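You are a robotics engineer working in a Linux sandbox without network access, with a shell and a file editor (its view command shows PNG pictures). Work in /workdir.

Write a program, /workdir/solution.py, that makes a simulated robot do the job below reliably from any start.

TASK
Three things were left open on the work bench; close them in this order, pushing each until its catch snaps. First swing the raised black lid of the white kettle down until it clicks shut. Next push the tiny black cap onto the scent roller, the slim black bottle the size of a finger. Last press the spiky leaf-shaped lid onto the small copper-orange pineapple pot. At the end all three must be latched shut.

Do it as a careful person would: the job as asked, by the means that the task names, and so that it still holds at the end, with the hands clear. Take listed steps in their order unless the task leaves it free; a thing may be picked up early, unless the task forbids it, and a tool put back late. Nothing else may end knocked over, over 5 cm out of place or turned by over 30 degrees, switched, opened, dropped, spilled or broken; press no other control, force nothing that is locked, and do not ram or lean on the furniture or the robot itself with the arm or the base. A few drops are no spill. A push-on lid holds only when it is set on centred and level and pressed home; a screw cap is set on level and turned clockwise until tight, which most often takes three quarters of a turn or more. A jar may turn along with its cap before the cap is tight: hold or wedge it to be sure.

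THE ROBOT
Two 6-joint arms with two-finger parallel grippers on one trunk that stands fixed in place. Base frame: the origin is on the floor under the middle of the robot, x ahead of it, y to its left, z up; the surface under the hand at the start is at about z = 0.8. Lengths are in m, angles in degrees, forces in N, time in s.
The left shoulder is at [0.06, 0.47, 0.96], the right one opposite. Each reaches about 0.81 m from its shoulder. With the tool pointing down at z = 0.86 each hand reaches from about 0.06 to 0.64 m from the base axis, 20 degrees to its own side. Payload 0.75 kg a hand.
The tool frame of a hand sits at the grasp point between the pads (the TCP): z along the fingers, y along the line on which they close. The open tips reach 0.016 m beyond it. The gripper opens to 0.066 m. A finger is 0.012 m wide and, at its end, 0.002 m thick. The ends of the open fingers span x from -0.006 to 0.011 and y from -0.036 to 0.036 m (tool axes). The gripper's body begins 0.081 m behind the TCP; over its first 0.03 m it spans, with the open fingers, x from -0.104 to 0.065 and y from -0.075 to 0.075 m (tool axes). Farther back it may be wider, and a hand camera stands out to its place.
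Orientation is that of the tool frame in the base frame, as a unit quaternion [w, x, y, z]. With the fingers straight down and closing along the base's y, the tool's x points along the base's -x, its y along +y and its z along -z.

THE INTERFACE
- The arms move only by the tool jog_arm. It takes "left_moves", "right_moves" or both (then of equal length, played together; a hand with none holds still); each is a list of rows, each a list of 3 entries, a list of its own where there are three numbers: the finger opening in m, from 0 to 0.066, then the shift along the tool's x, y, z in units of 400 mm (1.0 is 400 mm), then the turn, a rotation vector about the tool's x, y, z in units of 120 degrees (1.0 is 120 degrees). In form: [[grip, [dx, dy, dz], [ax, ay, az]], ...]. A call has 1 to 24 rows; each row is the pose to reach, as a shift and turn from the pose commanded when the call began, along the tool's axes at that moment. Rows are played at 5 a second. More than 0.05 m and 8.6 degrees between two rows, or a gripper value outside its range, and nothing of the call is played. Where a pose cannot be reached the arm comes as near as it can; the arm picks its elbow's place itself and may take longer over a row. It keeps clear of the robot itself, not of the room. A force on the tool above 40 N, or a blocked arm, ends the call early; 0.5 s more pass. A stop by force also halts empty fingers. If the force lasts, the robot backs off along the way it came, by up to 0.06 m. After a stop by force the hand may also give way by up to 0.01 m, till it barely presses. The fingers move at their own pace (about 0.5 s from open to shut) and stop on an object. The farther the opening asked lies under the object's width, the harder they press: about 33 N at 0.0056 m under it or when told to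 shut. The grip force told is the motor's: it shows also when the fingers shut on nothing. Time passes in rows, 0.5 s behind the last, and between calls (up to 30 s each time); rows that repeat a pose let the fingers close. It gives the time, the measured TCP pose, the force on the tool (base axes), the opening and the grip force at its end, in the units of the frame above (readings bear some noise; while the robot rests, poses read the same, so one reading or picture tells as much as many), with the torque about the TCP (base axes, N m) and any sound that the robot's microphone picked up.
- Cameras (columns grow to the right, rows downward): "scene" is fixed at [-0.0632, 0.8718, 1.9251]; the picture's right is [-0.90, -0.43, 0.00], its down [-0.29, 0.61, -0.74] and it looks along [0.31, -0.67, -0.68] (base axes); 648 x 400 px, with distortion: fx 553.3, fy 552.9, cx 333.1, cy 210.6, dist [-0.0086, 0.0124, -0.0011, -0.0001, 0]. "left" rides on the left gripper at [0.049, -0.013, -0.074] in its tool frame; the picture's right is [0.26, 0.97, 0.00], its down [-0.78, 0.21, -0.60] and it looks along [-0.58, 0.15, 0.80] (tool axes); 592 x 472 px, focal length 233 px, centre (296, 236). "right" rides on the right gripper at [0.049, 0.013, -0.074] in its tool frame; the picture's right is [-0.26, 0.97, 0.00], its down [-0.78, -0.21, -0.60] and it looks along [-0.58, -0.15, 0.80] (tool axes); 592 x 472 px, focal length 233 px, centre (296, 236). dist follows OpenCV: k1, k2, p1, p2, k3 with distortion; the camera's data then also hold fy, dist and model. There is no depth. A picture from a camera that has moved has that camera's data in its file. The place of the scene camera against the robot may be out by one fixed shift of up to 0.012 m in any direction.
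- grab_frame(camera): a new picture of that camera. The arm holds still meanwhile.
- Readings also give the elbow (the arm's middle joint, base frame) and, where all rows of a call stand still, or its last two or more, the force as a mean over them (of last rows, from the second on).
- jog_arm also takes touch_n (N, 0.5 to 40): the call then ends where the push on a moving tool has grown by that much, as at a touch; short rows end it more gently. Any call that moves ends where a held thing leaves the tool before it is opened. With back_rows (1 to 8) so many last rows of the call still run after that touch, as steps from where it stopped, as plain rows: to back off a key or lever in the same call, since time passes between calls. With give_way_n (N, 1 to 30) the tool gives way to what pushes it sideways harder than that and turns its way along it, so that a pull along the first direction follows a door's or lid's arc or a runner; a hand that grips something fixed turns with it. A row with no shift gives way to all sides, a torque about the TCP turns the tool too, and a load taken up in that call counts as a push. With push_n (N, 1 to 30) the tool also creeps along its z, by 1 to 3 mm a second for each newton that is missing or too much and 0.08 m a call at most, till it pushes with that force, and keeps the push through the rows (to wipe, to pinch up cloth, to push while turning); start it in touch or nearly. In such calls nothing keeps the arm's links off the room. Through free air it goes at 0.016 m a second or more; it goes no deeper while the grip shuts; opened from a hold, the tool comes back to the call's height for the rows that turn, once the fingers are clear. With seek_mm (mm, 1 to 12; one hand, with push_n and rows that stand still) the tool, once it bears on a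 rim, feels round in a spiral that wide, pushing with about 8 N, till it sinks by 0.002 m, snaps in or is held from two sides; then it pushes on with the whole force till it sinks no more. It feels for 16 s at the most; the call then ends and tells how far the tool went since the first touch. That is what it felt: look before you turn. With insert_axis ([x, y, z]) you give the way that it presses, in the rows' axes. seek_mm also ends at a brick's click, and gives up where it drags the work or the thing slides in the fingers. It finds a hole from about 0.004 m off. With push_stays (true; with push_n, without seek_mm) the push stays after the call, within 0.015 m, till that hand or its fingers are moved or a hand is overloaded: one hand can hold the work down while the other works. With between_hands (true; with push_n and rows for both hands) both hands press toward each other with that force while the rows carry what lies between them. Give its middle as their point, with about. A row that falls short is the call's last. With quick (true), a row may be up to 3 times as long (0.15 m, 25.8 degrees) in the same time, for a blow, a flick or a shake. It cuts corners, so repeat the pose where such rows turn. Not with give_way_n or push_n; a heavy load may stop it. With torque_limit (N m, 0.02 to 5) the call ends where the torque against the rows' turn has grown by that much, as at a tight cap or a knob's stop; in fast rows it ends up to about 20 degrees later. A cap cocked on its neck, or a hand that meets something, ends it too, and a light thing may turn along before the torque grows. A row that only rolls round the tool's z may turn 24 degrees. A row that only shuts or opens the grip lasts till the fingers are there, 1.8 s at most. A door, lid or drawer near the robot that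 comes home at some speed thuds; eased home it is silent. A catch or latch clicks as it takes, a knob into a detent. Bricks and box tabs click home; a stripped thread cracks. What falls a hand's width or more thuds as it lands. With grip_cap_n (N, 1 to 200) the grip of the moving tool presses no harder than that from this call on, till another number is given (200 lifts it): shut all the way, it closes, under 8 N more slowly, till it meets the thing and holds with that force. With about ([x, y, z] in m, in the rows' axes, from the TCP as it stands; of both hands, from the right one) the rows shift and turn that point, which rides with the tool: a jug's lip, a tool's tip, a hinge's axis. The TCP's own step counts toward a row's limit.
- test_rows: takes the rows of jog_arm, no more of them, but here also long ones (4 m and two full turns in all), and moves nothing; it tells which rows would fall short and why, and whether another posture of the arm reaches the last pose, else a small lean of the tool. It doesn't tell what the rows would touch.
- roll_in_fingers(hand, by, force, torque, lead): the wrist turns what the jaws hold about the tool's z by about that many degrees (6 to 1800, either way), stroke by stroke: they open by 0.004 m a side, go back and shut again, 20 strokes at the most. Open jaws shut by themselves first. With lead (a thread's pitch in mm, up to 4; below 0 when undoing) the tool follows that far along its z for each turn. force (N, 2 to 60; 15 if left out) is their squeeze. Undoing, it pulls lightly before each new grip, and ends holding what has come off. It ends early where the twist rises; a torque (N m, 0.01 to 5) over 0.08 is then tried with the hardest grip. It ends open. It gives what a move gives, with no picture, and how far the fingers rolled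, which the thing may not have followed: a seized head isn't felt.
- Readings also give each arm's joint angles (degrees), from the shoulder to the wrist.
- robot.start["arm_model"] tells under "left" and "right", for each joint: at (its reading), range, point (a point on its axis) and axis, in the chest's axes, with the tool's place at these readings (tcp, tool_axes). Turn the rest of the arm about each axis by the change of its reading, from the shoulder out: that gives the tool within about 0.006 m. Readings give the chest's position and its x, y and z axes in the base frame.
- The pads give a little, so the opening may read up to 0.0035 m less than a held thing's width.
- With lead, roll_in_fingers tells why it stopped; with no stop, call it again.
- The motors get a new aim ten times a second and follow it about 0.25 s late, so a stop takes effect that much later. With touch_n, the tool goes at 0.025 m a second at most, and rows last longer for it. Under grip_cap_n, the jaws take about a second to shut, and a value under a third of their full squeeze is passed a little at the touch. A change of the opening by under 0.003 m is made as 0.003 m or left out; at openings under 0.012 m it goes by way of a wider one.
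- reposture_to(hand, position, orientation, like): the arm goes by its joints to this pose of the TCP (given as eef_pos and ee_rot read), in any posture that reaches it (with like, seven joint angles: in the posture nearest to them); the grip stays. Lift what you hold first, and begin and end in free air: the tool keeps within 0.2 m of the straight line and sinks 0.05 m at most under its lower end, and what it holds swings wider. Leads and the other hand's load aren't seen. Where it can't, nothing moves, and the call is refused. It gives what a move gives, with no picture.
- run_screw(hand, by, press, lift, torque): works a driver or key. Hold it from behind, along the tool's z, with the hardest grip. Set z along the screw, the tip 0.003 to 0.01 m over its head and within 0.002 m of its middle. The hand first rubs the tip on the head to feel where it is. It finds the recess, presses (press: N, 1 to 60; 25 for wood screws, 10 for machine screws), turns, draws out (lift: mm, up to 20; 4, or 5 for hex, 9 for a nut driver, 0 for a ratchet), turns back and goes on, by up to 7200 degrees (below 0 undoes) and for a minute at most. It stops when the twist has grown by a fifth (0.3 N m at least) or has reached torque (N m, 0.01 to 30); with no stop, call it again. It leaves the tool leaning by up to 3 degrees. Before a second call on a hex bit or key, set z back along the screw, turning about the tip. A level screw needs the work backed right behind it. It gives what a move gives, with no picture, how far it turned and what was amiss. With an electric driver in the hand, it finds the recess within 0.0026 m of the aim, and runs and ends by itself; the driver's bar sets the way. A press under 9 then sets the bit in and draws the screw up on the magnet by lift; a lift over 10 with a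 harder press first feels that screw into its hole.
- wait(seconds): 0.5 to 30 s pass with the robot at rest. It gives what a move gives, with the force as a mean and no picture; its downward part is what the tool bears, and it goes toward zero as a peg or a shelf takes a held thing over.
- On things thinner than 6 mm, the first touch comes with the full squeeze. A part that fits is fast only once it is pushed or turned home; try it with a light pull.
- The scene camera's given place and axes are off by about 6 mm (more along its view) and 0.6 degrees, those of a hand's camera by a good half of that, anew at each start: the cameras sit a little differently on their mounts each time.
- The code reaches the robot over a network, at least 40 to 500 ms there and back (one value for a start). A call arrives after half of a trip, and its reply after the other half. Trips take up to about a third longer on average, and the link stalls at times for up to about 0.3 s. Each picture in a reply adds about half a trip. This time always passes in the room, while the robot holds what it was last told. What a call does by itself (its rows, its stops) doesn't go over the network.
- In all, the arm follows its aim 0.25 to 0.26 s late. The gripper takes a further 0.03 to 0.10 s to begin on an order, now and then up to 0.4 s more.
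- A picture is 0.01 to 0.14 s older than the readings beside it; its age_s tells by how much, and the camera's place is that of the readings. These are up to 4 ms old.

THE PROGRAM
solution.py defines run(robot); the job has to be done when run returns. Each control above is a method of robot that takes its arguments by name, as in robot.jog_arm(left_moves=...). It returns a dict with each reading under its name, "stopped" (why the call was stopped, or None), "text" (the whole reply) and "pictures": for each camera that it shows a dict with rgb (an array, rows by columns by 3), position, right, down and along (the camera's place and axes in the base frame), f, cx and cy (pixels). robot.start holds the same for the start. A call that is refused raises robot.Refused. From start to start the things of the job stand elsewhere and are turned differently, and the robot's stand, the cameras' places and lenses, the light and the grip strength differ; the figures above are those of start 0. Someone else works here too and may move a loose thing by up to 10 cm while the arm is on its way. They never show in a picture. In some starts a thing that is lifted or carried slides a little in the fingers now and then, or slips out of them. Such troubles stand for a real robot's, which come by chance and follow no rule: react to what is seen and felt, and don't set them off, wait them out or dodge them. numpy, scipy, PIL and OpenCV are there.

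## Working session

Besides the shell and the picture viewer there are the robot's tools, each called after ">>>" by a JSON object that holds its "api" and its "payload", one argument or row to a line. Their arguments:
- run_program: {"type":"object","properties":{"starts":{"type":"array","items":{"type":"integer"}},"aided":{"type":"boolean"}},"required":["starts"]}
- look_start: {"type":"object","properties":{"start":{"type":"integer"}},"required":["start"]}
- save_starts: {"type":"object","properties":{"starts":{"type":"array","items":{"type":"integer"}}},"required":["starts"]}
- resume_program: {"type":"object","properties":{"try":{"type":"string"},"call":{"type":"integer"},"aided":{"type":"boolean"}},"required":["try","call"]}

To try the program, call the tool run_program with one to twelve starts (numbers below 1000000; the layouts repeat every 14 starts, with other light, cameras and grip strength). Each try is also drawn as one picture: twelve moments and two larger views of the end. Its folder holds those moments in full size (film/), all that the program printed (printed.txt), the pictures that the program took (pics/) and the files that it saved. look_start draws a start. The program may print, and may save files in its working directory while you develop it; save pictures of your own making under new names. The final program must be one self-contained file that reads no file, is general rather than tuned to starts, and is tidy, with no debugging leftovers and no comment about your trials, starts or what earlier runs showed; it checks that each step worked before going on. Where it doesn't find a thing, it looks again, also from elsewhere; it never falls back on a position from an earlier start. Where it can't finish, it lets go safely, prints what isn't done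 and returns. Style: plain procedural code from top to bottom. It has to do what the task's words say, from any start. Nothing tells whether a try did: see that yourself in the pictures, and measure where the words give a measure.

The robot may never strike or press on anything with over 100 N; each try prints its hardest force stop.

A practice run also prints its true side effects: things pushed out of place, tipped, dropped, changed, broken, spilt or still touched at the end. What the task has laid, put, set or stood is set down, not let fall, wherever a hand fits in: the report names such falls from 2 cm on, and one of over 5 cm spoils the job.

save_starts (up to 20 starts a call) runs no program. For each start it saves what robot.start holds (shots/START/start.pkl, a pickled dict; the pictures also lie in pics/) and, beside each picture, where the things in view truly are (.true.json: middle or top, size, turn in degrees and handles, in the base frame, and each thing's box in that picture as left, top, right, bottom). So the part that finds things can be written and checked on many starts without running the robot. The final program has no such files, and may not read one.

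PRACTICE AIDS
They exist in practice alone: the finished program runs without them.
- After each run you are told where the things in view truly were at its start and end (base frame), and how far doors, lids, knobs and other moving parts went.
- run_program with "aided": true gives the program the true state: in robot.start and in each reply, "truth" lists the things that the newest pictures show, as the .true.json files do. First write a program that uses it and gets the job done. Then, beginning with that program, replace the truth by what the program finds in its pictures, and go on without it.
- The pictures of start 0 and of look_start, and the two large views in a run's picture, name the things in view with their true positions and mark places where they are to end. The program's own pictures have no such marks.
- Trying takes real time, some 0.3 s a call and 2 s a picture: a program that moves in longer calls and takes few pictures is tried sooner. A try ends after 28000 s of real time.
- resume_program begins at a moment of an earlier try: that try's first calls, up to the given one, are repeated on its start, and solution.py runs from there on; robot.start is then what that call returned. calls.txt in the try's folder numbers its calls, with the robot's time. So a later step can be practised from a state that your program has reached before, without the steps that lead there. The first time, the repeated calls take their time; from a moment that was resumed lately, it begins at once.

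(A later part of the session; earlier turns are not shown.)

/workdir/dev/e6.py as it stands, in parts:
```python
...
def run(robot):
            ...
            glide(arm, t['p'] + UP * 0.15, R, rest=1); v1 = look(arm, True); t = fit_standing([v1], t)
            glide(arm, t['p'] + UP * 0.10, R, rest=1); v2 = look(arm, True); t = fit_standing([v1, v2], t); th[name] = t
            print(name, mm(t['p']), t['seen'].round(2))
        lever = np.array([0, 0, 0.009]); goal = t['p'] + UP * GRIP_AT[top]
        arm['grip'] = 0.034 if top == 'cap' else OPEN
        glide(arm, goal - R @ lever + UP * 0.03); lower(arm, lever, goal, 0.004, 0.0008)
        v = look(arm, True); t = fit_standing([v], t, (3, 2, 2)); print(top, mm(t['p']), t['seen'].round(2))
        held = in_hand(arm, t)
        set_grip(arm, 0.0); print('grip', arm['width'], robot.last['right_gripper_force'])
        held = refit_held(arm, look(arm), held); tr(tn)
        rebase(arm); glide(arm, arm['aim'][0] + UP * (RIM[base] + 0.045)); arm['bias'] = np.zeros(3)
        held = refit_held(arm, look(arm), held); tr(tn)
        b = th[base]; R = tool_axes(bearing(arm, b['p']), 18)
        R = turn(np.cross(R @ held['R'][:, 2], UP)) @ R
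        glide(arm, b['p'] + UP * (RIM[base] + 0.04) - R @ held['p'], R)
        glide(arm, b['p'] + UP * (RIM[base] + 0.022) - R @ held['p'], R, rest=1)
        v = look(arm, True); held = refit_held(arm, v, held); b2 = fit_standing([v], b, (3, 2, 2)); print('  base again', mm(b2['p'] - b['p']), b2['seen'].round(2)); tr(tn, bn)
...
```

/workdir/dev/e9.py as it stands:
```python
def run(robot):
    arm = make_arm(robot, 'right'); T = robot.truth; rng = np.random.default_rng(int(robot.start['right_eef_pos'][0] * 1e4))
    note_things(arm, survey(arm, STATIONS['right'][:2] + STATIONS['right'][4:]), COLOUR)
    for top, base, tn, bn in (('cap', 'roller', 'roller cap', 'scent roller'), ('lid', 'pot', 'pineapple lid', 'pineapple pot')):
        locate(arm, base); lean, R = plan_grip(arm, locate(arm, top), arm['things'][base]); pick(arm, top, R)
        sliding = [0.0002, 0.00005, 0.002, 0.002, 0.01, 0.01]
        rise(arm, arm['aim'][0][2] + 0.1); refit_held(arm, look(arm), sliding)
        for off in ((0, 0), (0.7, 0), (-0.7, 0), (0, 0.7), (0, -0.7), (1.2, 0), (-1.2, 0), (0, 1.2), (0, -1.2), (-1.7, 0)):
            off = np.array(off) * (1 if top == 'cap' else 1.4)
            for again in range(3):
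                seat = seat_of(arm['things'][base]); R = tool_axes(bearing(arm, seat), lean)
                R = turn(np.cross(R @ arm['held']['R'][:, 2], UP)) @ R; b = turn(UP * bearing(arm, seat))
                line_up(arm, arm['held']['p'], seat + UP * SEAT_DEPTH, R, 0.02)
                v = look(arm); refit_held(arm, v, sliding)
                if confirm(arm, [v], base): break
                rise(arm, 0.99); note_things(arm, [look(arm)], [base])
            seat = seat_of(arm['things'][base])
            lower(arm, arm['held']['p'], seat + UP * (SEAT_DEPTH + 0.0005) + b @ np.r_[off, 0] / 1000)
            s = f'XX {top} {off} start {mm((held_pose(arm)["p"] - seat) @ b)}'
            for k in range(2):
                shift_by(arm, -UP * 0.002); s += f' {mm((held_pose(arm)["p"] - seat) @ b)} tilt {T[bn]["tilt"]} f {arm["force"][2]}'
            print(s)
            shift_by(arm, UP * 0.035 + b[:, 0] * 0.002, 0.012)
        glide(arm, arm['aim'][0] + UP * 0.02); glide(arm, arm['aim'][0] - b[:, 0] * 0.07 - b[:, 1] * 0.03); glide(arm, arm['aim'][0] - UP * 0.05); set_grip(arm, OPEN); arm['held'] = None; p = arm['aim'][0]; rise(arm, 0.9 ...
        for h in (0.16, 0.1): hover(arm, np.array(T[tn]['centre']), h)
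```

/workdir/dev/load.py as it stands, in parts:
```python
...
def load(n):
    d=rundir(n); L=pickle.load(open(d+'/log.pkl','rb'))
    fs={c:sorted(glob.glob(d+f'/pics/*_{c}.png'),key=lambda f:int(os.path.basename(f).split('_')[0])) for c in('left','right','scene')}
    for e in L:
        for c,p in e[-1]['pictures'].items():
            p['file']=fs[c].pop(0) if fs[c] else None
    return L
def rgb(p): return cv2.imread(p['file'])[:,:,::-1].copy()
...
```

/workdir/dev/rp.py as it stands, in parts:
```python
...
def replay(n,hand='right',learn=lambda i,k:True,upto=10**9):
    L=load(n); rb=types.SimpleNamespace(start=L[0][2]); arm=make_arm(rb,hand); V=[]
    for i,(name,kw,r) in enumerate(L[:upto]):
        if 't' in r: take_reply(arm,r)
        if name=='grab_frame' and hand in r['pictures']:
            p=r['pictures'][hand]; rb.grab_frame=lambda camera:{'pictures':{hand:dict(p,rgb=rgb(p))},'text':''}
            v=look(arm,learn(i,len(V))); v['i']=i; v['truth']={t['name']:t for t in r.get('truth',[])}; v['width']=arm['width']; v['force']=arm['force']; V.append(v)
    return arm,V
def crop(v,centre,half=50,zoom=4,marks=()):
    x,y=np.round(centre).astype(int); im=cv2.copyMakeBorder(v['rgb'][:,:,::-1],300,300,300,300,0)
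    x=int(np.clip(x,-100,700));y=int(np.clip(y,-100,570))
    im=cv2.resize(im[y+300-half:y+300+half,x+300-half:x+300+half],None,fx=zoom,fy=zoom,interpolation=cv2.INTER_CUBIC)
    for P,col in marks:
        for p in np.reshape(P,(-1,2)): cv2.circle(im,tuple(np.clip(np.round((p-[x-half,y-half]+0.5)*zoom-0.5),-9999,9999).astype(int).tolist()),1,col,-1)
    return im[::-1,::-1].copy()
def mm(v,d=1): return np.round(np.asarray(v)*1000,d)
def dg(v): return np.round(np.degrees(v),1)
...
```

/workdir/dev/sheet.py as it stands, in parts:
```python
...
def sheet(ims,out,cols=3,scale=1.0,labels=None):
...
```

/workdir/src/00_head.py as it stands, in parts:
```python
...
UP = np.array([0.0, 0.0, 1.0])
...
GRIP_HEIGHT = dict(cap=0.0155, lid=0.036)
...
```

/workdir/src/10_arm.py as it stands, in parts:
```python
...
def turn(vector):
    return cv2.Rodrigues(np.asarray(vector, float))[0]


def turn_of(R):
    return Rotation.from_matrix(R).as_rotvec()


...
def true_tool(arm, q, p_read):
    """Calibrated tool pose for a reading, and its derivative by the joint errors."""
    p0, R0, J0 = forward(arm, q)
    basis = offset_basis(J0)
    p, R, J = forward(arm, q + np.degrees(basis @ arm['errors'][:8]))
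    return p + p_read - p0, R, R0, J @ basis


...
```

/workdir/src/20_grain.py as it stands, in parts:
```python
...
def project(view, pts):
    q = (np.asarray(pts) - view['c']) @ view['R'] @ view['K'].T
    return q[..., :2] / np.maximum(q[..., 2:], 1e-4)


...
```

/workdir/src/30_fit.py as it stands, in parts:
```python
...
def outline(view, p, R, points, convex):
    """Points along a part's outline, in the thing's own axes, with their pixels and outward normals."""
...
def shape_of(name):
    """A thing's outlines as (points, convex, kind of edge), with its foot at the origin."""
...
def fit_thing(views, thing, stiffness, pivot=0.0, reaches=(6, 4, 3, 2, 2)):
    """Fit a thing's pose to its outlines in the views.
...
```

```bash
cd /workdir; for s in 0 2 3 4 7 8 11 12; do echo == $s; grep -e '   in' -e 'Trying' -e '!!' -e 'stance' runs/015_start$s/dev.txt | cut -c1-40 | awk '{printf "%s |", $0} END{print ""}' | sed -e 's/  */ /g' -e 's/\] \[[^|]*|/]|/g'; done
```

```text
== 0
 !! 33 44.7 {'heard': 'click'} | stance 0.0 | in [-0.7 -0.2 6.5]| in [-0.5 0.2 4.1]| in [-0.6 0.2 2. ]| !! 88 112.2 {'heard': 'snap'} | stance 0.0 |Trying again: the pot is not seen standi | stance 0.0 | stance 1.4 | in [-0.7 -0.2 5.5]| in [-0. -0.2 4.7]| in [-0. -0.1 3.5]| in [-0.1 -0. 2. ]| !! 218 285.5 {'heard': 'snap'} |
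== 2
 !! 34 45.8 {'heard': 'click'} | stance 0.0 | in [-0.3 -0.2 6.2]| in [-0.4 -0. 3.9]| in [-0.1 -0.1 2.4]| !! 88 112.2 {'heard': 'snap'} | stance 0.0 | in [ 0. -0. 6.4]| in [ 0. -0.1 5.2]| in [-0.2 0.1 3.1]| !! 129 161.5 {'heard': 'snap'} |
== 3
 !! 35 51.3 {'heard': 'click'} | stance 0.0 | in [-0.4 -0.1 6.2]| in [-0.7 -0.1 5. ]| in [-0.4 0.4 2.6]| !! 90 124.3 {'heard': 'snap'} | stance 0.0 | in [0. 0.3 6.5]| in [-0.1 1.1 4.2]| in [-0.2 1. 3. ]| !! 131 173.9 {'heard': 'snap'} |
== 4
 !! 35 50.4 {'heard': 'click'} | stance 0.1 | in [0. 0.4 7. ]| in [0.2 0.8 5.8]| in [0.3 1.2 3.9]| in [-0.2 0.8 2.3]| !! 90 125.4 {'heard': 'snap'} | stance 0.0 | stance 0.0 | in [-0.6 -0.3 6.2]| in [-0.3 0.5 4.8]| in [-0.7 0.2 3.5]| in [-0.4 0.3 2. ]| !! 159 211.0 {'heard': 'snap'} |
== 7
 !! 34 45.2 {'heard': 'click'} | stance 0.0 | in [-0.1 0.7 6.1]| in [-0. 0.6 4.5]| in [-0.2 0.5 2.9]| !! 88 107.1 {'heard': 'snap'} | stance 0.0 | in [0.2 0.7 6.5]| in [-0. 0.6 4.4]| in [-0.2 0.6 2.5]| !! 129 151.0 {'heard': 'snap'} |
== 8
 !! 34 43.6 {'heard': 'click'} | stance 0.0 | stance 0.0 | in [-0.9 0.7 6.2]| in [-0.6 0.7 4.4]| in [-0.2 0.6 2.4]| !! 97 111.7 {'heard': 'snap'} | stance 0.0 | in [-1.2 0.5 5.8]| in [-1.1 0.5 4.1]| in [-1.1 0.9 1.7]| !! 138 154.8 {'heard': 'snap'} |
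== 11
 !! 32 46.9 {'heard': 'click'} | stance 0.0 | in [-0.3 -0.4 7. ]| in [-0.7 -0.4 5.4]| in [-0.2 -0.1 3.2]| !! 85 119.5 {'heard': 'snap'} | stance 0.0 | in [-0.3 -0.5 6.1]| in [ 0.2 -0.3 4.2]| in [ 0.2 -0.4 2.4]| !! 126 172.1 {'heard': 'snap'} |
== 12
 !! 35 49.0 {'heard': 'click'} | stance 0.1 | in [-0.2 0.2 6.4]| in [0.1 0.2 5.1]| in [-0.8 0.1 3.3]| !! 89 120.1 {'heard': 'snap'} | stance 0.0 | in [-0.7 -0.1 6.5]| in [-0.5 -0.1 5.4]| in [-0.5 -0.1 4.9]| in [-0.7 0.1 2.4]| !! 130 170.2 {'heard': 'snap'} |
```

```bash
cd /workdir; grep -n -A12 'held \[15.4' runs/015_start10/dev.txt | cut -c1-150;  grep -n -A22 'held \[23.  -0.2 36.2' runs/015_start10/dev.txt | cut -c1-150; for s in 0 2 3 4 7 8 11 12; do echo == $s; grep held runs/015_start$s/dev.txt; done
```

```text
73:   held [15.4 -0.9 41.8] change [0.  0.5 0. ] tilt [0. 0.] [0.82 0.3 ] w 0.0392 z 0.0
74-      T 118 pineapple lid [0.467, -0.394, 0.903] 5
75-   held [14.2 -0.9 45.3] change [ 2.3  0.  -2.9] tilt [-1.3  0. ] [0.7  0.13] w 0.0399 z 80.9
76-  stance 0.1
77-      T 120 pineapple lid [0.6, -0.217, 0.936] 4
78-      T 121 pineapple lid [0.6, -0.209, 0.912] 4
79-      T 122 pineapple lid [0.6, -0.209, 0.911] 4
80-   held [12.8 -0.9 45.1] change [1.3 0.  0.6] tilt [-2.7  0.1] [0.72 0.03] w 0.0399 z 89.2
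81-  pot [ 592.2 -213.2] moved [-1.1  5.6] [0.   0.04]
82-      T 123 pineapple lid [0.597, -0.21, 0.929] 3
83-      T 124 pineapple lid [0.592, -0.211, 0.929] 11
84-      T 125 pineapple lid [0.592, -0.211, 0.928] 11
85-spotted {'pot': None}
151:   held [23.  -0.2 36.2] change [0.  0.1 0. ] tilt [-0.2 -0.4] [0.77 0.28] w 0.0388 z 0.0
152-      T 209 pineapple lid [0.468, -0.391, 0.904] 2
153-   held [23.8 -0.2 37.9] change [ 0.5  0.  -1.7] tilt [-1.6 -0.4] [0.55 0.09] w 0.0395 z 81.7
154-  stance 3.1
155-      T 211 pineapple lid [0.657, -0.157, 0.939] 2
156-      T 212 pineapple lid [0.659, -0.155, 0.915] 2
157-      T 213 pineapple lid [0.659, -0.155, 0.914] 2
158-   held [23.3 -0.2 37.9] change [0.4 0.  0.4] tilt [-1.5 -0.5] [0.53 0.11] w 0.0395 z 91.4
159-  pot [ 653.7 -165. ] moved [-0.4 -0.1] [1.   0.46]
160-      T 214 pineapple lid [0.655, -0.152, 0.902] 2
161-      T 215 pineapple lid [0.653, -0.153, 0.896] 2
162-      T 216 pineapple lid [0.653, -0.153, 0.892] 2
163-      T 217 pineapple lid [0.653, -0.152, 0.891] 2
164-      T 218 pineapple lid [0.653, -0.151, 0.89] 2
165-   lower 5 [ 0.4  0.8 -0.1] [3.6 0.3 5.7]
166-   in [0.2 0.8 6.4] [3.6 0.3 5.7]
167-      T 219 pineapple lid [0.653, -0.151, 0.888] 3
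168-   in [0.5 0.7 4.8] [ 0.1 -1.1  2.5]
169-   in [0.5 0.5 4.7] [-7.1 -4.2  3.8]
170-   in [0.7 0.7 4.7] [2.4 0.5 6.5]
171-      T 222 pineapple lid [0.654, -0.151, 0.888] 3
172-   in [1.3 0.7 4.6] [ 2.1 -1.5  7.5]
173-      T 223 pineapple lid [0.651, -0.151, 0.9] 2
== 0
   held [ 4.6 -0.1 22.4] change [ 0.  -0.9 -0. ] tilt [-0.  -0.4] [0.7] w 0.0126 z -0.0
   held [ 4.5 -0.1 22.6] change [ 0.2  0.  -0.2] tilt [ 2.  -0.4] [0.71] w 0.0126 z 82.0
   held [ 4.3 -0.1 22.5] change [ 0.1 -0.   0.2] tilt [-0.9 -0.4] [0.69] w 0.0126 z 70.0
   held [12.4 -0.  42.5] change [-0.1 -0.7  0. ] tilt [-0.  -0.4] [0.78 0.25] w 0.0387 z -0.0
   held [11.9 -0.  42.5] change [ 0.5 -0.   0.2] tilt [ 1.6 -0.4] [0.8  0.39] w 0.0387 z 83.0
   held [11.6 -0.  42.4] change [ 0.3 -0.   0.2] tilt [-1.3 -0.4] [0.81 0.39] w 0.0387 z 89.3
   held [16.4 -0.9 41.1] change [ 0.  -0.1  0. ] tilt [0.  0.7] [0.81 0.34] w 0.039 z 0.0
   held [15.7 -0.9 41.3] change [0.8 0.  0.1] tilt [1.5 0.7] [0.8  0.47] w 0.039 z 83.4
   held [15.2 -0.9 41.1] change [0.3 0.  0.4] tilt [-1.2  0.7] [0.8  0.47] w 0.039 z 91.3
== 2
   held [ 4.6 -0.1 23.7] change [ 0.4 -0.8  0. ] tilt [-0.  -0.3] [0.69] w 0.0127 z 0.0
   held [ 4.7 -0.1 23.7] change [-0.1 -0.  -0. ] tilt [ 2.3 -0.2] [0.71] w 0.0127 z 79.4
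   held [ 4.7 -0.1 23.7] change [-0.  -0.   0.1] tilt [-0.7 -0.2] [0.71] w 0.0127 z 70.5
   held [12.2 -0.1 41.1] change [0.3 0.9 0. ] tilt [-0.1 -0.6] [0.8  0.32] w 0.039 z 0.0
   held [12.1 -0.1 41.1] change [ 0.1 -0.   0. ] tilt [ 2.5 -0.6] [0.78 0.41] w 0.039 z 81.2
   held [11.9 -0.1 41.1] change [0.1 0.  0. ] tilt [-0.6 -0.6] [0.78 0.36] w 0.039 z 88.7
== 3
   held [ 5.8  0.4 23.5] change [-0.1 -0.4  0. ] tilt [0.  0.1] [0.69] w 0.0125 z 0.0
   held [ 5.9  0.4 23.9] change [ 0.   0.  -0.4] tilt [2.3 0.1] [0.7] w 0.0125 z 79.6
   held [ 5.7  0.4 23.6] change [0.1 0.  0.4] tilt [-0.7  0.1] [0.72] w 0.0125 z 71.2
   held [12.2  0.5 43. ] change [ 0.5 -0.3  0. ] tilt [ 0.  -0.7] [0.79 0.3 ] w 0.0387 z 0.0
   held [11.3  0.5 42.9] change [0.9 0.  0.4] tilt [ 1.2 -0.7] [0.78 0.36] w 0.0387 z 81.0
   held [11.1  0.5 43. ] change [ 0.2  0.  -0.1] tilt [-0.9 -0.7] [0.81 0.31] w 0.0387 z 88.0
== 4
   held [ 3.3 -0.4 22.4] change [0.1 0.7 0. ] tilt [ 0.  -0.3] [0.57] w 0.0124 z 0.0
   held [ 3.2 -0.4 22.4] change [ 0.1  0.  -0. ] tilt [ 0.6 -0.3] [0.62] w 0.0124 z 80.6
   held [ 3.2 -0.4 22.2] change [-0.  -0.   0.2] tilt [-0.4 -0.3] [0.72] w 0.0124 z 68.2
   held [11.8  0.7 42.7] change [0.2 0.  0. ] tilt [-0.  -1.8] [0.79 0.37] w 0.0392 z 0.0
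   held [11.7  0.7 42.5] change [0.  0.  0.2] tilt [ 2.2 -1.8] [0.8  0.38] w 0.0392 z 82.4
   held [11.7  0.8 42.5] change [0. 0. 0.] tilt [-0.6 -1.8] [0.81 0.35] w 0.0392 z 87.4
   held [11.6  0.8 42.5] change [ 0.1  0.1 -0. ] tilt [-0.8 -1.9] [0.8  0.29] w 0.0392 z 87.1
== 7
   held [ 5.6 -0.7 23.1] change [ 0.1 -0.6 -0. ] tilt [-0.   0.3] [0.7] w 0.0126 z -0.0
   held [ 5.6 -0.7 23.3] change [ 0.1 -0.  -0.2] tilt [1.7 0.3] [0.71] w 0.0126 z 83.7
   held [ 5.4 -0.7 23.2] change [0.2 0.  0.1] tilt [-0.9  0.3] [0.7] w 0.0126 z 69.2
   held [11.7 -0.6 43.2] change [ 0.  -0.2  0. ] tilt [-0.1 -0.2] [0.79 0.31] w 0.0392 z 0.0
   held [11.2 -0.6 43.2] change [0.5 0.  0.1] tilt [ 1.6 -0.2] [0.8  0.45] w 0.0392 z 84.7
   held [11.  -0.5 43. ] change [0.2 0.  0.2] tilt [-0.9 -0.2] [0.84 0.35] w 0.0392 z 86.5
== 8
   held [ 5.4  1.  24.1] change [0.4 0.3 0. ] tilt [-0.   0.4] [0.68] w 0.0128 z 0.0
   held [ 5.3  1.1 23.7] change [0.  0.  0.4] tilt [2.7 0.4] [0.64] w 0.0128 z 80.4
   held [ 5.3  1.1 23.7] change [ 0.  0. -0.] tilt [-0.5  0.4] [0.72] w 0.0128 z 69.7
   held [ 5.1  1.1 23.5] change [0.1 0.  0.3] tilt [0.  0.4] [0.73] w 0.0128 z 65.1
   held [12.9  0.7 41.8] change [ 0.6  0.6 -0. ] tilt [0.  0.8] [0.84 0.39] w 0.0397 z -0.0
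   held [12.9  0.7 42.1] change [ 0.1  0.  -0.2] tilt [2.7 0.8] [0.84 0.48] w 0.0397 z 80.5
   held [12.9  0.7 42.4] change [ 0.1  0.  -0.3] tilt [-0.9  0.8] [0.86 0.43] w 0.0397 z 87.8
== 11
   held [ 6.5  0.5 23. ] change [0.1 1.3 0. ] tilt [-0. -0.] [0.68] w 0.0128 z 0.0
   held [ 6.4  0.5 23. ] change [ 0.1 -0.   0.1] tilt [ 2.3 -0. ] [0.72] w 0.0128 z 79.0
   held [ 6.3  0.4 22.9] change [ 0.1 -0.   0.1] tilt [-0.8  0. ] [0.74] w 0.0128 z 69.7
   held [12.7 -1.  42.3] change [ 1.  -0.6  0. ] tilt [0.  1.2] [0.8  0.34] w 0.0391 z 0.0
   held [12.6 -1.  42. ] change [0.  0.  0.3] tilt [2.4 1.2] [0.85 0.44] w 0.0389 z 82.7
   held [12.3 -0.9 41.9] change [0.2 0.1 0.2] tilt [-0.9  1.2] [0.83 0.31] w 0.0389 z 88.4
== 12
   held [ 3.5 -0.7 23.3] change [0.2 1.5 0. ] tilt [ 0.  -0.3] [0.64] w 0.0124 z 0.0
   held [ 3.6 -0.7 23.1] change [-0.1 -0.   0.2] tilt [ 0.7 -0.3] [0.68] w 0.0124 z 81.5
   held [ 3.5 -0.7 23.1] change [0. 0. 0.] tilt [-0.5 -0.3] [0.71] w 0.0124 z 66.7
   held [11.5 -0.4 44.2] change [ 0.1 -0.1  0. ] tilt [-0.1 -0.7] [0.74 0.29] w 0.0389 z 0.0
   held [11.3 -0.4 43.9] change [0.2 0.  0.4] tilt [ 2.1 -0.7] [0.76 0.41] w 0.0389 z 81.9
   held [11.2 -0.3 43.8] change [0.  0.  0.1] tilt [-0.8 -0.7] [0.79 0.35] w 0.0389 z 89.3
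```

```bash
cd /workdir/dev; export OMP_NUM_THREADS=1; cat > cache.py <<'E'
from rp import *
run,st=int(sys.argv[1]),int(sys.argv[2])
L=load((run,st))
lim=int(sys.argv[3]) if len(sys.argv)>3 else 22
def lrn(i,k):
    r=[e[2] for e in L[:i] if 't' in e[2]][-1]
    return k<lim and r['right_eef_pos'][2]>0.89 and r['right_gripper_force']<5
arm,V=replay((run,st),'right',lrn)
arm['robot']=None; arm['links']=[]
pickle.dump((arm,V),open(f'/tmp/c{run}_{st}.pkl','wb'))
print([(k,v['i']) for k,v in enumerate(V)])
E
python cache.py 15 10 | cut -c1-900; python - <<'E'
from rp import *
arm,V=pickle.load(open('/tmp/c15_10.pkl','rb'))
ims=[]
for v in V:
    if v['i'] in (117,119,122,208,210,213):
        p,R=true_tool(arm,v['q'],v['p_read'])[:2]
        ims.append(crop(v,project(v,p+R@[0.008,0,0.015]),90,2.5))
sheet(ims,'../v/a.png',3,1)
E
```

```text
[(0, 42), (1, 44), (2, 46), (3, 48), (4, 50), (5, 52), (6, 54), (7, 56), (8, 58), (9, 60), (10, 62), (11, 66), (12, 72), (13, 74), (14, 76), (15, 79), (16, 95), (17, 97), (18, 99), (19, 101), (20, 103), (21, 105), (22, 109), (23, 115), (24, 117), (25, 119), (26, 122), (27, 125), (28, 127), (29, 129), (30, 131), (31, 133), (32, 135), (33, 137), (34, 139), (35, 141), (36, 143), (37, 145), (38, 147), (39, 149), (40, 151), (41, 153), (42, 155), (43, 157), (44, 159), (45, 161), (46, 163), (47, 164), (48, 178), (49, 180), (50, 182), (51, 184), (52, 186), (53, 188), (54, 190), (55, 192), (56, 194), (57, 196), (58, 200), (59, 206), (60, 208), (61, 210), (62, 213), (63, 226), (64, 239), (65, 253), (66, 265), (67, 275), (68, 282), (69, 293), (70, 305), (71, 307), (72, 309), (73, 311), (74, 313), (75, 315), (76, 317), (77, 319), (78, 321), (79, 323), (80, 327), (81, 333), (82, 335), (83, 337), (84,
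```

View /workdir/v/a.png

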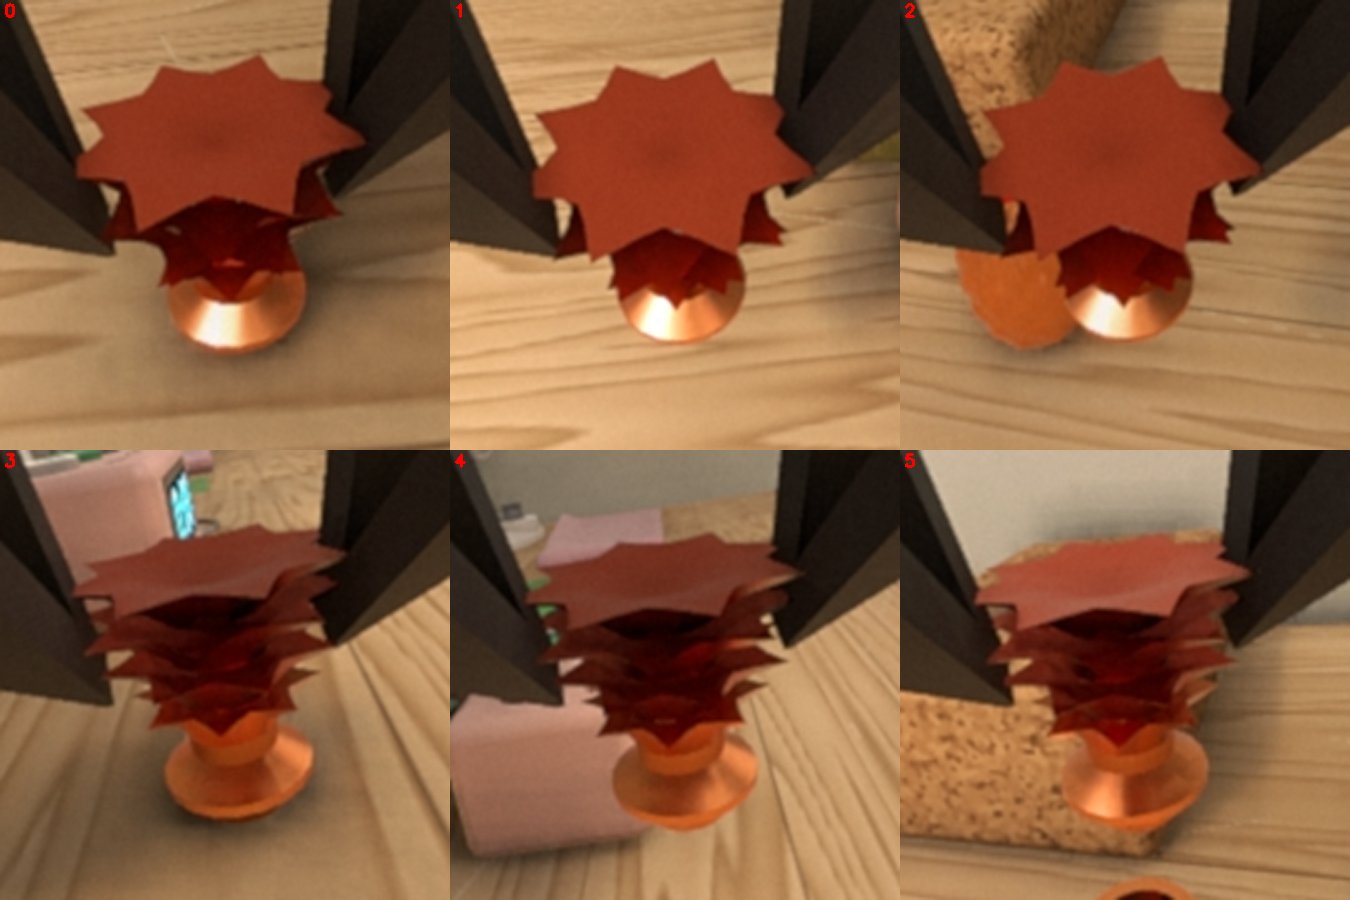

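```bash
cd /workdir/dev; export OMP_NUM_THREADS=1; cat > held.py <<'E'
# re-run the recorded program against its log, dumping every refit_held input
from rp import *
import io,contextlib
run_,st=int(sys.argv[1]),int(sys.argv[2])
L=load((run_,st))
src=open(sys.argv[3]).read().split('# ---- development only')[0]
G={'mm':mm,'dg':dg}; exec(src,G)
class End(Exception): pass
class RB:
    class Refused(Exception): pass
    start=L[0][2]; i=0
    def __getattr__(s,name):
        def f(**kw):
            RB.i+=1
            if RB.i>=len(L) or L[RB.i][0]!=name: raise End((RB.i,name))
            r=dict(L[RB.i][2])
            if name=='grab_frame': r['pictures']={c:dict(p,rgb=rgb(p)) for c,p in r['pictures'].items()}
            return r
        return f
OUT=[]; orig=G['refit_held']
def spy(arm,view,*a):
    before=G['held_pose'](arm); orig(arm,view,*a)
    T={}
    for e in L[:RB.i+1]: T.update({t['name']:t for t in e[2].get('truth',[])})
    OUT.append(dict(i=RB.i,view={k:v for k,v in view.items() if k not in('grey',)},before=before,after=G['held_pose'](arm),tool=G['tool_pose'](arm),truth=T,first=abs(before['p'][2]-0.8)<1e-3))
G['refit_held']=spy
try:
    with contextlib.redirect_stdout(io.StringIO()): G['run'](RB())
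except End as e: print('diverged',e,len(L))
pickle.dump(OUT,open(f'/tmp/h{run_}_{st}.pkl','wb')); print(st,len(OUT))
E
cp ../solution.py /tmp/sol15.py; time (echo 0 2 3 4 7 8 10 11 12 | xargs -n1 -P2 sh -c 'python held.py 15 $0 /tmp/sol15.py')
```

```text
2 6
3 6
0 9
7 6
4 7
8 7
11 6
12 6
10 18
real	1m45.225s
user	3m24.343s
sys	0m1.659s
```

```bash
cd /workdir/dev; export OMP_NUM_THREADS=1; cat > h1.py <<'E'
from rp import *
for st in (0,2,3,4,7,8,10,11,12):
    H=pickle.load(open(f'/tmp/h15_{st}.pkl','rb'))
    for h in H:
        p,R=h['tool']; name=h['after']['name']
        if h['first']: ref=dict(h['after'],p=R.T@(h['after']['p']-p),R=R.T@h['after']['R'])
        t0=dict(ref,p=p+R@ref['p'],R=R@ref['R'])
        across=R[:,1]; axes=np.kron(np.eye(2),np.column_stack([np.cross(across,UP),across,UP]))
        S=axes@np.diag(1/np.square([0.002,0.00005,0.004,0.002,0.15,0.02]))@axes.T
        fits=[]
        for a in (0,-0.1,0.1):
            Rr=turn(across*a)@t0['R']; c=t0['p']+t0['R'][:,2]*GRIP_HEIGHT[name]
            fits.append(fit_thing([h['view']],dict(t0,p=c-Rr[:,2]*GRIP_HEIGHT[name],R=Rr),S,GRIP_HEIGHT[name],(10,7,5,3,2,2,2,2)))
        f=max(fits,key=lambda f:f['seen'].sum())
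        tn='roller cap' if name=='cap' else 'pineapple lid'
        print(st,h['i'],name,'F' if h['first'] else ' ','foot',mm((f['p']-t0['p'])@axes[:3,:3]),'rot',dg(turn_of(f['R']@t0['R'].T)@across),[dg(turn_of(g['R']@t0['R'].T)@across) for g in fits],'seen',f['seen'].round(2),'stiff',h['after']['seen'].round(2),mm((h['after']['p']-t0['p'])@axes[:3,:3]),'tilt',dg(np.arccos(f['R'][2,2])),h['truth'][tn]['tilt'])
E
python h1.py
```

```text
0 73 cap F foot [ 0.4 -0.  -0.2] rot -1.7 [-1.7, -2.1, -1.2] seen [0.7] stiff [0.7] [0. 0. 0.] tilt 1.7 0
0 75 cap   foot [ 0.6 -0.  -0.3] rot -2.3 [-1.9, -2.3, -1.4] seen [0.72] stiff [0.71] [ 0.2  0.  -0.2] tilt 0.3 2
0 78 cap   foot [ 0.6 -0.   0. ] rot -2.8 [-2.4, -2.8, -2.0] seen [0.71] stiff [0.69] [ 0.3 -0.  -0. ] tilt 3.2 1
0 114 lid F foot [ 0.1 -0.  -0.1] rot -0.0 [-0.0, -0.1, -0.0] seen [0.79 0.26] stiff [0.78 0.25] [ 0. -0.  0.] tilt 0.4 0
0 116 lid   foot [ 0.6 -0.   0.1] rot -0.9 [-0.8, -0.9, -0.8] seen [0.8  0.41] stiff [0.8  0.39] [ 0.5 -0.   0.2] tilt 1.5 1
0 119 lid   foot [ 1.1 -0.   0.2] rot -1.3 [-1.3, -1.4, -1.3] seen [0.8  0.38] stiff [0.81 0.39] [ 0.8 -0.   0.4] tilt 1.5 1
0 204 lid F foot [-0.2  0.   0.1] rot 0.1 [0.1, 0.1, 0.1] seen [0.82 0.34] stiff [0.81 0.34] [ 0. -0.  0.] tilt 0.7 1
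0 206 lid   foot [1. 0. 0.] rot -1.3 [-1.3, -1.3, -1.3] seen [0.8 0.5] stiff [0.8  0.47] [0.8 0.  0.1] tilt 1.5 1
0 209 lid   foot [1.5 0.  0.3] rot -1.7 [-1.6, -1.7, -1.6] seen [0.8  0.49] stiff [0.8  0.47] [1.1 0.  0.5] tilt 1.3 1
2 73 cap F foot [-0. -0. -0.] rot 0.5 [0.2, -0.0, 0.5] seen [0.69] stiff [0.69] [0. 0. 0.] tilt 0.5 0
2 75 cap   foot [-0.3 -0.   0.3] rot -0.8 [-0.8, -1.0, -0.6] seen [0.7] stiff [0.71] [-0.1 -0.  -0. ] tilt 1.4 2
2 78 cap   foot [-0.1  0.   0.2] rot -0.4 [-0.1, -0.4, 0.1] seen [0.73] stiff [0.71] [-0.1 -0.   0.1] tilt 1.2 1
2 115 lid F foot [ 0.1 -0.   0.1] rot -0.2 [-0.2, -0.2, -0.2] seen [0.8  0.32] stiff [0.8  0.32] [0. 0. 0.] tilt 0.6 1
2 117 lid   foot [ 0.1 -0.   0. ] rot -0.1 [-0.1, -0.1, -0.1] seen [0.78 0.42] stiff [0.78 0.41] [ 0.1 -0.   0. ] tilt 2.6 3
2 120 lid   foot [ 0.6 -0.  -0.1] rot -0.3 [-0.3, -0.3, -0.3] seen [0.78 0.36] stiff [0.78 0.36] [0.2 0.  0.1] tilt 0.7 1
3 74 cap F foot [-0.2  0.   0.3] rot -0.3 [-0.3, -0.8, 0.3] seen [0.69] stiff [0.69] [0. 0. 0.] tilt 0.3 0
3 76 cap   foot [-0.1  0.  -0.2] rot -1.0 [-1.0, -1.4, -0.3] seen [0.7] stiff [0.7] [ 0.   0.  -0.4] tilt 1.4 2
3 79 cap   foot [ 0.2  0.  -0. ] rot -0.8 [-0.8, -1.4, -0.3] seen [0.72] stiff [0.72] [ 0.1  0.  -0. ] tilt 1.4 1
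3 117 lid F foot [-0.2  0.   0.2] rot -0.0 [-0.0, -0.0, 0.0] seen [0.8  0.29] stiff [0.79 0.3 ] [0. 0. 0.] tilt 0.4 1
3 119 lid   foot [1.1 0.  0.3] rot -1.6 [-1.6, -1.7, -1.6] seen [0.78 0.37] stiff [0.78 0.36] [0.9 0.  0.4] tilt 1.2 1
3 122 lid   foot [1.7 0.  0. ] rot -1.9 [-1.9, -1.9, -1.9] seen [0.8  0.32] stiff [0.81 0.31] [1.1 0.  0.3] tilt 1.2 1
4 74 cap F foot [-0.2  0.   0.1] rot 1.3 [1.3, 0.7, 1.8] seen [0.59] stiff [0.57] [0. 0. 0.] tilt 1.3 0
4 76 cap   foot [ 0.4  0.  -0.8] rot 2.9 [2.4, 1.9, 2.9] seen [0.64] stiff [0.62] [ 0.1  0.  -0. ] tilt 3.9 2
4 79 cap   foot [-0.  -0.   0.2] rot 0.2 [0.2, -0.1, 0.5] seen [0.72] stiff [0.72] [0.  0.  0.2] tilt 0.2 1
4 117 lid F foot [-0.2  0.   0.2] rot -0.0 [-0.0, -0.0, -0.0] seen [0.79 0.36] stiff [0.79 0.37] [0. 0. 0.] tilt 1.7 2
4 119 lid   foot [-0.   0.   0.2] rot -0.1 [-0.1, -0.1, -0.1] seen [0.8  0.38] stiff [0.8  0.38] [0.  0.  0.2] tilt 2.8 3
4 122 lid   foot [0.  0.  0.2] rot -0.2 [-0.1, -0.2, -0.1] seen [0.81 0.34] stiff [0.81 0.35] [0.  0.1 0.2] tilt 0.6 1
4 150 lid   foot [0.4 0.1 0. ] rot -0.3 [-0.3, -0.3, -0.3] seen [0.79 0.29] stiff [0.8  0.29] [0.1 0.1 0.2] tilt 0.9 1
7 73 cap F foot [ 0.3 -0.  -0.2] rot -0.9 [-0.9, -1.2, -0.6] seen [0.7] stiff [0.7] [0. 0. 0.] tilt 0.9 0
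7 75 cap   foot [ 0.2 -0.   0.1] rot -2.7 [-2.5, -2.7, -2.2] seen [0.71] stiff [0.71] [ 0.1 -0.  -0.2] tilt 0.8 2
7 78 cap   foot [ 0.5 -0.  -0.2] rot -1.2 [-1.2, -1.5, -1.0] seen [0.7] stiff [0.7] [ 0.3 -0.  -0.1] tilt 1.7 1
7 115 lid F foot [-0.2  0.   0.2] rot -0.1 [-0.1, -0.1, -0.1] seen [0.8  0.32] stiff [0.79 0.31] [0. 0. 0.] tilt 0.2 0
7 117 lid   foot [0.5 0.  0.2] rot -0.9 [-0.9, -0.9, -0.9] seen [0.8  0.42] stiff [0.8  0.45] [0.5 0.  0.1] tilt 1.5 2
7 120 lid   foot [1.  0.  0.2] rot -1.2 [-1.2, -1.2, -1.2] seen [0.82 0.35] stiff [0.84 0.35] [0.6 0.  0.4] tilt 1.1 1
8 73 cap F foot [-0.4  0.   0.2] rot 1.3 [0.6, 0.2, 1.3] seen [0.72] stiff [0.68] [0. 0. 0.] tilt 1.2 0
8 75 cap   foot [0.1 0.  0.3] rot 0.5 [-0.1, -0.7, 0.5] seen [0.64] stiff [0.64] [0.  0.  0.4] tilt 3.4 2
8 78 cap   foot [-0.   0.   0.4] rot -0.2 [-0.2, -0.7, 0.4] seen [0.72] stiff [0.72] [0.  0.  0.4] tilt 0.7 2
8 87 cap   foot [0.2 0.  0.6] rot -0.8 [-0.4, -0.8, 0.2] seen [0.73] stiff [0.73] [0.1 0.  0.6] tilt 0.7 1
8 124 lid F foot [ 0.2 -0.  -0.2] rot 0.0 [0.0, 0.0, 0.0] seen [0.84 0.38] stiff [0.84 0.39] [ 0. -0. -0.] tilt 0.4 1
8 126 lid   foot [ 0.2 -0.  -0.3] rot 0.0 [0.0, 0.0, 0.0] seen [0.84 0.47] stiff [0.84 0.48] [ 0.1  0.  -0.2] tilt 3.0 3
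8 129 lid   foot [ 0.3  0.  -0.6] rot 0.0 [0.0, 0.0, 0.0] seen [0.86 0.43] stiff [0.86 0.43] [ 0.1  0.  -0.5] tilt 0.9 1
10 74 cap F foot [-0.2 -0.   0.2] rot 0.2 [0.2, -1.2, 1.9] seen [0.61] stiff [0.61] [0. 0. 0.] tilt 0.3 0
10 76 cap   foot [ 0.1 -0.   0.1] rot -1.8 [-2.3, -2.8, -1.8] seen [0.67] stiff [0.68] [ 0.1 -0.  -0.1] tilt 1.0 2
10 79 cap   foot [-0.2 -0.   0.4] rot -2.4 [-2.9, -3.3, -2.4] seen [0.76] stiff [0.75] [ 0.1 -0.  -0.1] tilt 3.1 1
10 117 lid F foot [-0.  0.  0.] rot 0.0 [0.0, 0.0, 0.0] seen [0.82 0.31] stiff [0.82 0.3 ] [0. 0. 0.] tilt 0.2 0
10 119 lid   foot [ 6.2  0.  -3.5] rot -7.8 [-7.8, -7.8, -7.8] seen [0.8  0.41] stiff [0.7  0.13] [ 2.3  0.  -2.9] tilt 5.0 5
10 122 lid   foot [ 7.  -0.  -3.4] rot -8.5 [-8.4, -8.5, -8.3] seen [0.8  0.27] stiff [0.72 0.03] [ 3.6  0.  -2.3] tilt 5.0 4
10 208 lid F foot [-1.   0.   0.3] rot 0.0 [0.0, 0.0, 0.0] seen [0.75 0.33] stiff [0.77 0.28] [0. 0. 0.] tilt 0.9 1
10 210 lid   foot [ 0.6  0.1 -1.8] rot -0.7 [-0.7, -0.8, -0.7] seen [0.55 0.09] stiff [0.55 0.09] [ 0.5  0.  -1.7] tilt 1.9 2
10 213 lid   foot [ 0.1  0.  -1. ] rot -1.6 [-1.6, -1.6, -1.6] seen [0.5 0.1] stiff [0.53 0.11] [ 0.9  0.1 -1.4] tilt 1.8 2
10 226 lid   foot [-0.1  0.1 -0.9] rot -1.5 [-1.7, -1.7, -1.5] seen [0.48 0.09] stiff [0.57 0.1 ] [ 0.8  0.1 -1.4] tilt 0.5 2
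10 239 lid   foot [ 0.6  0.1 -1.5] rot -0.5 [-0.5, -0.5, -0.5] seen [0.56 0.08] stiff [0.57 0.09] [ 0.5  0.1 -1.3] tilt 1.2 2
10 253 lid   foot [ 2.  -0.  -1.8] rot -0.6 [-0.5, -0.6, -0.5] seen [0.51 0.09] stiff [0.58 0.08] [ 0.5  0.2 -1.4] tilt 0.7 2
10 265 lid   foot [ 1.4  0.1 -1.6] rot -0.5 [-0.5, -0.7, -0.5] seen [0.48 0.1 ] stiff [0.53 0.08] [ 0.5  0.2 -1.3] tilt 0.7 2
10 275 lid   foot [ 1.1  0.1 -1.5] rot -0.4 [-0.5, -0.6, -0.4] seen [0.44 0.1 ] stiff [0.5  0.08] [ 0.5  0.2 -1.3] tilt 0.7 2
10 282 lid   foot [ 0.6  0.1 -1.2] rot -0.4 [-0.6, -0.7, -0.4] seen [0.45 0.13] stiff [0.51 0.12] [ 0.6  0.2 -1.2] tilt 0.7 2
10 335 lid F foot [-0.3 -0.   0.1] rot -0.0 [-0.0, -0.0, -0.0] seen [0.74 0.33] stiff [0.74 0.36] [0. 0. 0.] tilt 0.6 1
10 337 lid   foot [-0.4 -0.1  0.1] rot -0.1 [-0.1, -0.1, -0.1] seen [0.74 0.54] stiff [0.74 0.56] [-0.1 -0.1  0. ] tilt 2.0 2
10 340 lid   foot [-0.3 -0.   0.3] rot -0.2 [-0.2, -0.2, -0.2] seen [0.72 0.46] stiff [0.73 0.46] [-0.1 -0.1  0.2] tilt 0.9 1
11 71 cap F foot [-0.1  0.   0.1] rot -0.3 [-0.3, -0.7, 0.1] seen [0.68] stiff [0.68] [0. 0. 0.] tilt 0.3 0
11 73 cap   foot [ 0.2 -0.   0.3] rot -1.8 [-2.3, -2.7, -1.8] seen [0.71] stiff [0.72] [ 0.1 -0.   0.1] tilt 0.7 1
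11 76 cap   foot [-0.1 -0.   1.1] rot -4.3 [-4.3, -4.4, -3.8] seen [0.72] stiff [0.74] [ 0.2 -0.   0.2] tilt 4.6 2
11 112 lid F foot [-0.5  0.   0.6] rot -0.0 [-0.0, -0.0, -0.0] seen [0.84 0.34] stiff [0.8  0.34] [0. 0. 0.] tilt 1.3 1
11 114 lid   foot [-0.3  0.   0.5] rot -0.2 [-0.2, -0.2, -0.2] seen [0.84 0.43] stiff [0.85 0.44] [0.  0.  0.3] tilt 2.8 3
11 117 lid   foot [0.5 0.1 0.4] rot -0.6 [-0.6, -0.6, -0.6] seen [0.82 0.32] stiff [0.83 0.31] [0.2 0.1 0.5] tilt 1.0 1
12 74 cap F foot [-0.4  0.   0.4] rot 0.2 [0.2, -0.2, 0.6] seen [0.64] stiff [0.64] [0. 0. 0.] tilt 0.2 0
12 76 cap   foot [-0.4 -0.   0.7] rot -1.2 [-1.2, -1.5, -1.0] seen [0.68] stiff [0.68] [-0.1 -0.   0.2] tilt 2.2 2
12 79 cap   foot [0.  0.  0.1] rot 0.2 [0.2, -0.2, 0.5] seen [0.71] stiff [0.71] [-0.  -0.   0.2] tilt 0.3 1
12 116 lid F foot [-0.5  0.   0.6] rot -0.2 [-0.2, -0.2, -0.2] seen [0.8  0.29] stiff [0.74 0.29] [0. 0. 0.] tilt 0.6 1
12 118 lid   foot [-0.5  0.   0.7] rot -0.2 [-0.2, -0.2, -0.2] seen [0.76 0.41] stiff [0.76 0.41] [0.2 0.  0.4] tilt 2.4 3
12 121 lid   foot [-0.4  0.   0.7] rot -0.3 [-0.3, -0.3, -0.2] seen [0.79 0.34] stiff [0.79 0.35] [0.2 0.1 0.5] tilt 0.6 0
```

```bash
cd /workdir/dev; export OMP_NUM_THREADS=1; cat > h2.py <<'E'
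from rp import *
import itertools
ims=[]
for st in (10,):
    H=pickle.load(open(f'/tmp/h15_{st}.pkl','rb'))
    for h in H:
        p,R=h['tool']; name=h['after']['name']
        if h['first']: ref=dict(h['after'],p=R.T@(h['after']['p']-p),R=R.T@h['after']['R'])
        t0=dict(ref,p=p+R@ref['p'],R=R@ref['R'])
        across=R[:,1]; axes=np.kron(np.eye(2),np.column_stack([np.cross(across,UP),across,UP]))
        S=axes@np.diag(1/np.square([0.002,0.00005,0.004,0.002,0.15,0.1]))@axes.T
        fits=[]; t=time.time()
        for a,dx,dz in itertools.product((0,-0.12,0.12),(0,-0.003,0.003),(0,-0.003,-0.006)):
            Rr=turn(across*a)@t0['R']; c=t0['p']+t0['R'][:,2]*GRIP_HEIGHT[name]+axes[:3,:3]@[dx,0,dz]
            fits.append(fit_thing([h['view']],dict(t0,p=c-Rr[:,2]*GRIP_HEIGHT[name],R=Rr),S,GRIP_HEIGHT[name],(6,4,3,2,2,2)))
        f=max(fits,key=lambda f:f['seen'].sum())
        tn='roller cap' if name=='cap' else 'pineapple lid'
        print(st,h['i'],name,'F' if h['first'] else ' ','foot',mm((f['p']-t0['p'])@axes[:3,:3]),'rot',dg(turn_of(f['R']@t0['R'].T)@axes[:3,:3]),'seen',f['seen'].round(2),sum(g['seen'].sum()>f['seen'].sum()-0.05 for g in fits),'tilt',dg(np.arccos(f['R'][2,2])),h['truth'][tn]['tilt'],round(time.time()-t,2))
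        if h['i'] in (208,210,226,117,119,122):
            ims.append(crop(h['view'],project(h['view'],p+R@[0.008,0,0.015]),90,2.5,[(outline(h['view'],f['p'],f['R'],pts,cv)[1],(0,255,0)) for pts,cv,_ in shape_of(name)]))
sheet(ims,'../v/a.png',3,1)
E
python h2.py
```

```text
10 74 cap F foot [-0.1 -0.   0. ] rot [-0.   0.9 -0. ] seen [0.62] 16 tilt 0.9 0 0.07
10 76 cap   foot [0.1 0.  0.2] rot [-0.  -2.   0.1] seen [0.67] 23 tilt 0.8 2 0.07
10 79 cap   foot [-0.1 -0.   0.3] rot [-0.  -2.4 -0.5] seen [0.77] 23 tilt 3.1 1 0.07
10 117 lid F foot [ 0.1 -0.  -0.1] rot [-0. -0. -0.] seen [0.82 0.31] 18 tilt 0.1 0 0.19
10 119 lid   foot [ 6.1  0.  -3.5] rot [ 0.  -7.7 -1.9] seen [0.83 0.42] 15 tilt 5.0 5 0.19
10 122 lid   foot [ 6.5  0.1 -3.3] rot [ 0.1 -8.1 -1.6] seen [0.8  0.29] 14 tilt 4.6 4 0.18
10 208 lid F foot [-0.8  0.   0.2] rot [ 0. -0. -0.] seen [0.76 0.38] 3 tilt 0.9 1 0.18
10 210 lid   foot [-1.7  0.1 -1.4] rot [ 0.  -0.6 -1.1] seen [0.48 0.27] 5 tilt 1.8 2 0.18
10 213 lid   foot [-0.2  0.  -1.1] rot [ 0.  -1.2 -1.7] seen [0.52 0.09] 8 tilt 1.4 2 0.18
10 226 lid   foot [ 1.5  0.1 -1.8] rot [ 0.  -0.9 -1.7] seen [0.53 0.1 ] 3 tilt 0.1 2 0.18
10 239 lid   foot [ 1.   0.  -1.5] rot [ 0.  -0.7 -1.9] seen [0.56 0.1 ] 3 tilt 1.0 2 0.18
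10 253 lid   foot [ 1.3  0.1 -1.8] rot [ 0.1 -0.2 -1.9] seen [0.56 0.08] 4 tilt 1.1 2 0.18
10 265 lid   foot [ 1.4  0.1 -1.7] rot [ 0.2 -0.3 -2. ] seen [0.51 0.08] 3 tilt 0.9 2 0.18
10 275 lid   foot [ 1.   0.2 -1.7] rot [ 0.2 -0.  -2.6] seen [0.5  0.09] 2 tilt 1.1 2 0.18
10 282 lid   foot [ 0.9  0.1 -1.3] rot [ 0.  -0.4 -2.2] seen [0.46 0.12] 5 tilt 0.8 2 0.18
10 335 lid F foot [-0.1  0.   0.1] rot [-0.  -0.1  0. ] seen [0.74 0.38] 6 tilt 0.7 1 0.18
10 337 lid   foot [-0.3 -0.1  0.1] rot [-0.1 -0.1  0.1] seen [0.74 0.55] 5 tilt 2.0 2 0.18
10 340 lid   foot [-0.3 -0.   0.3] rot [-0.  -0.2  0.2] seen [0.72 0.46] 8 tilt 0.9 1 0.18
```

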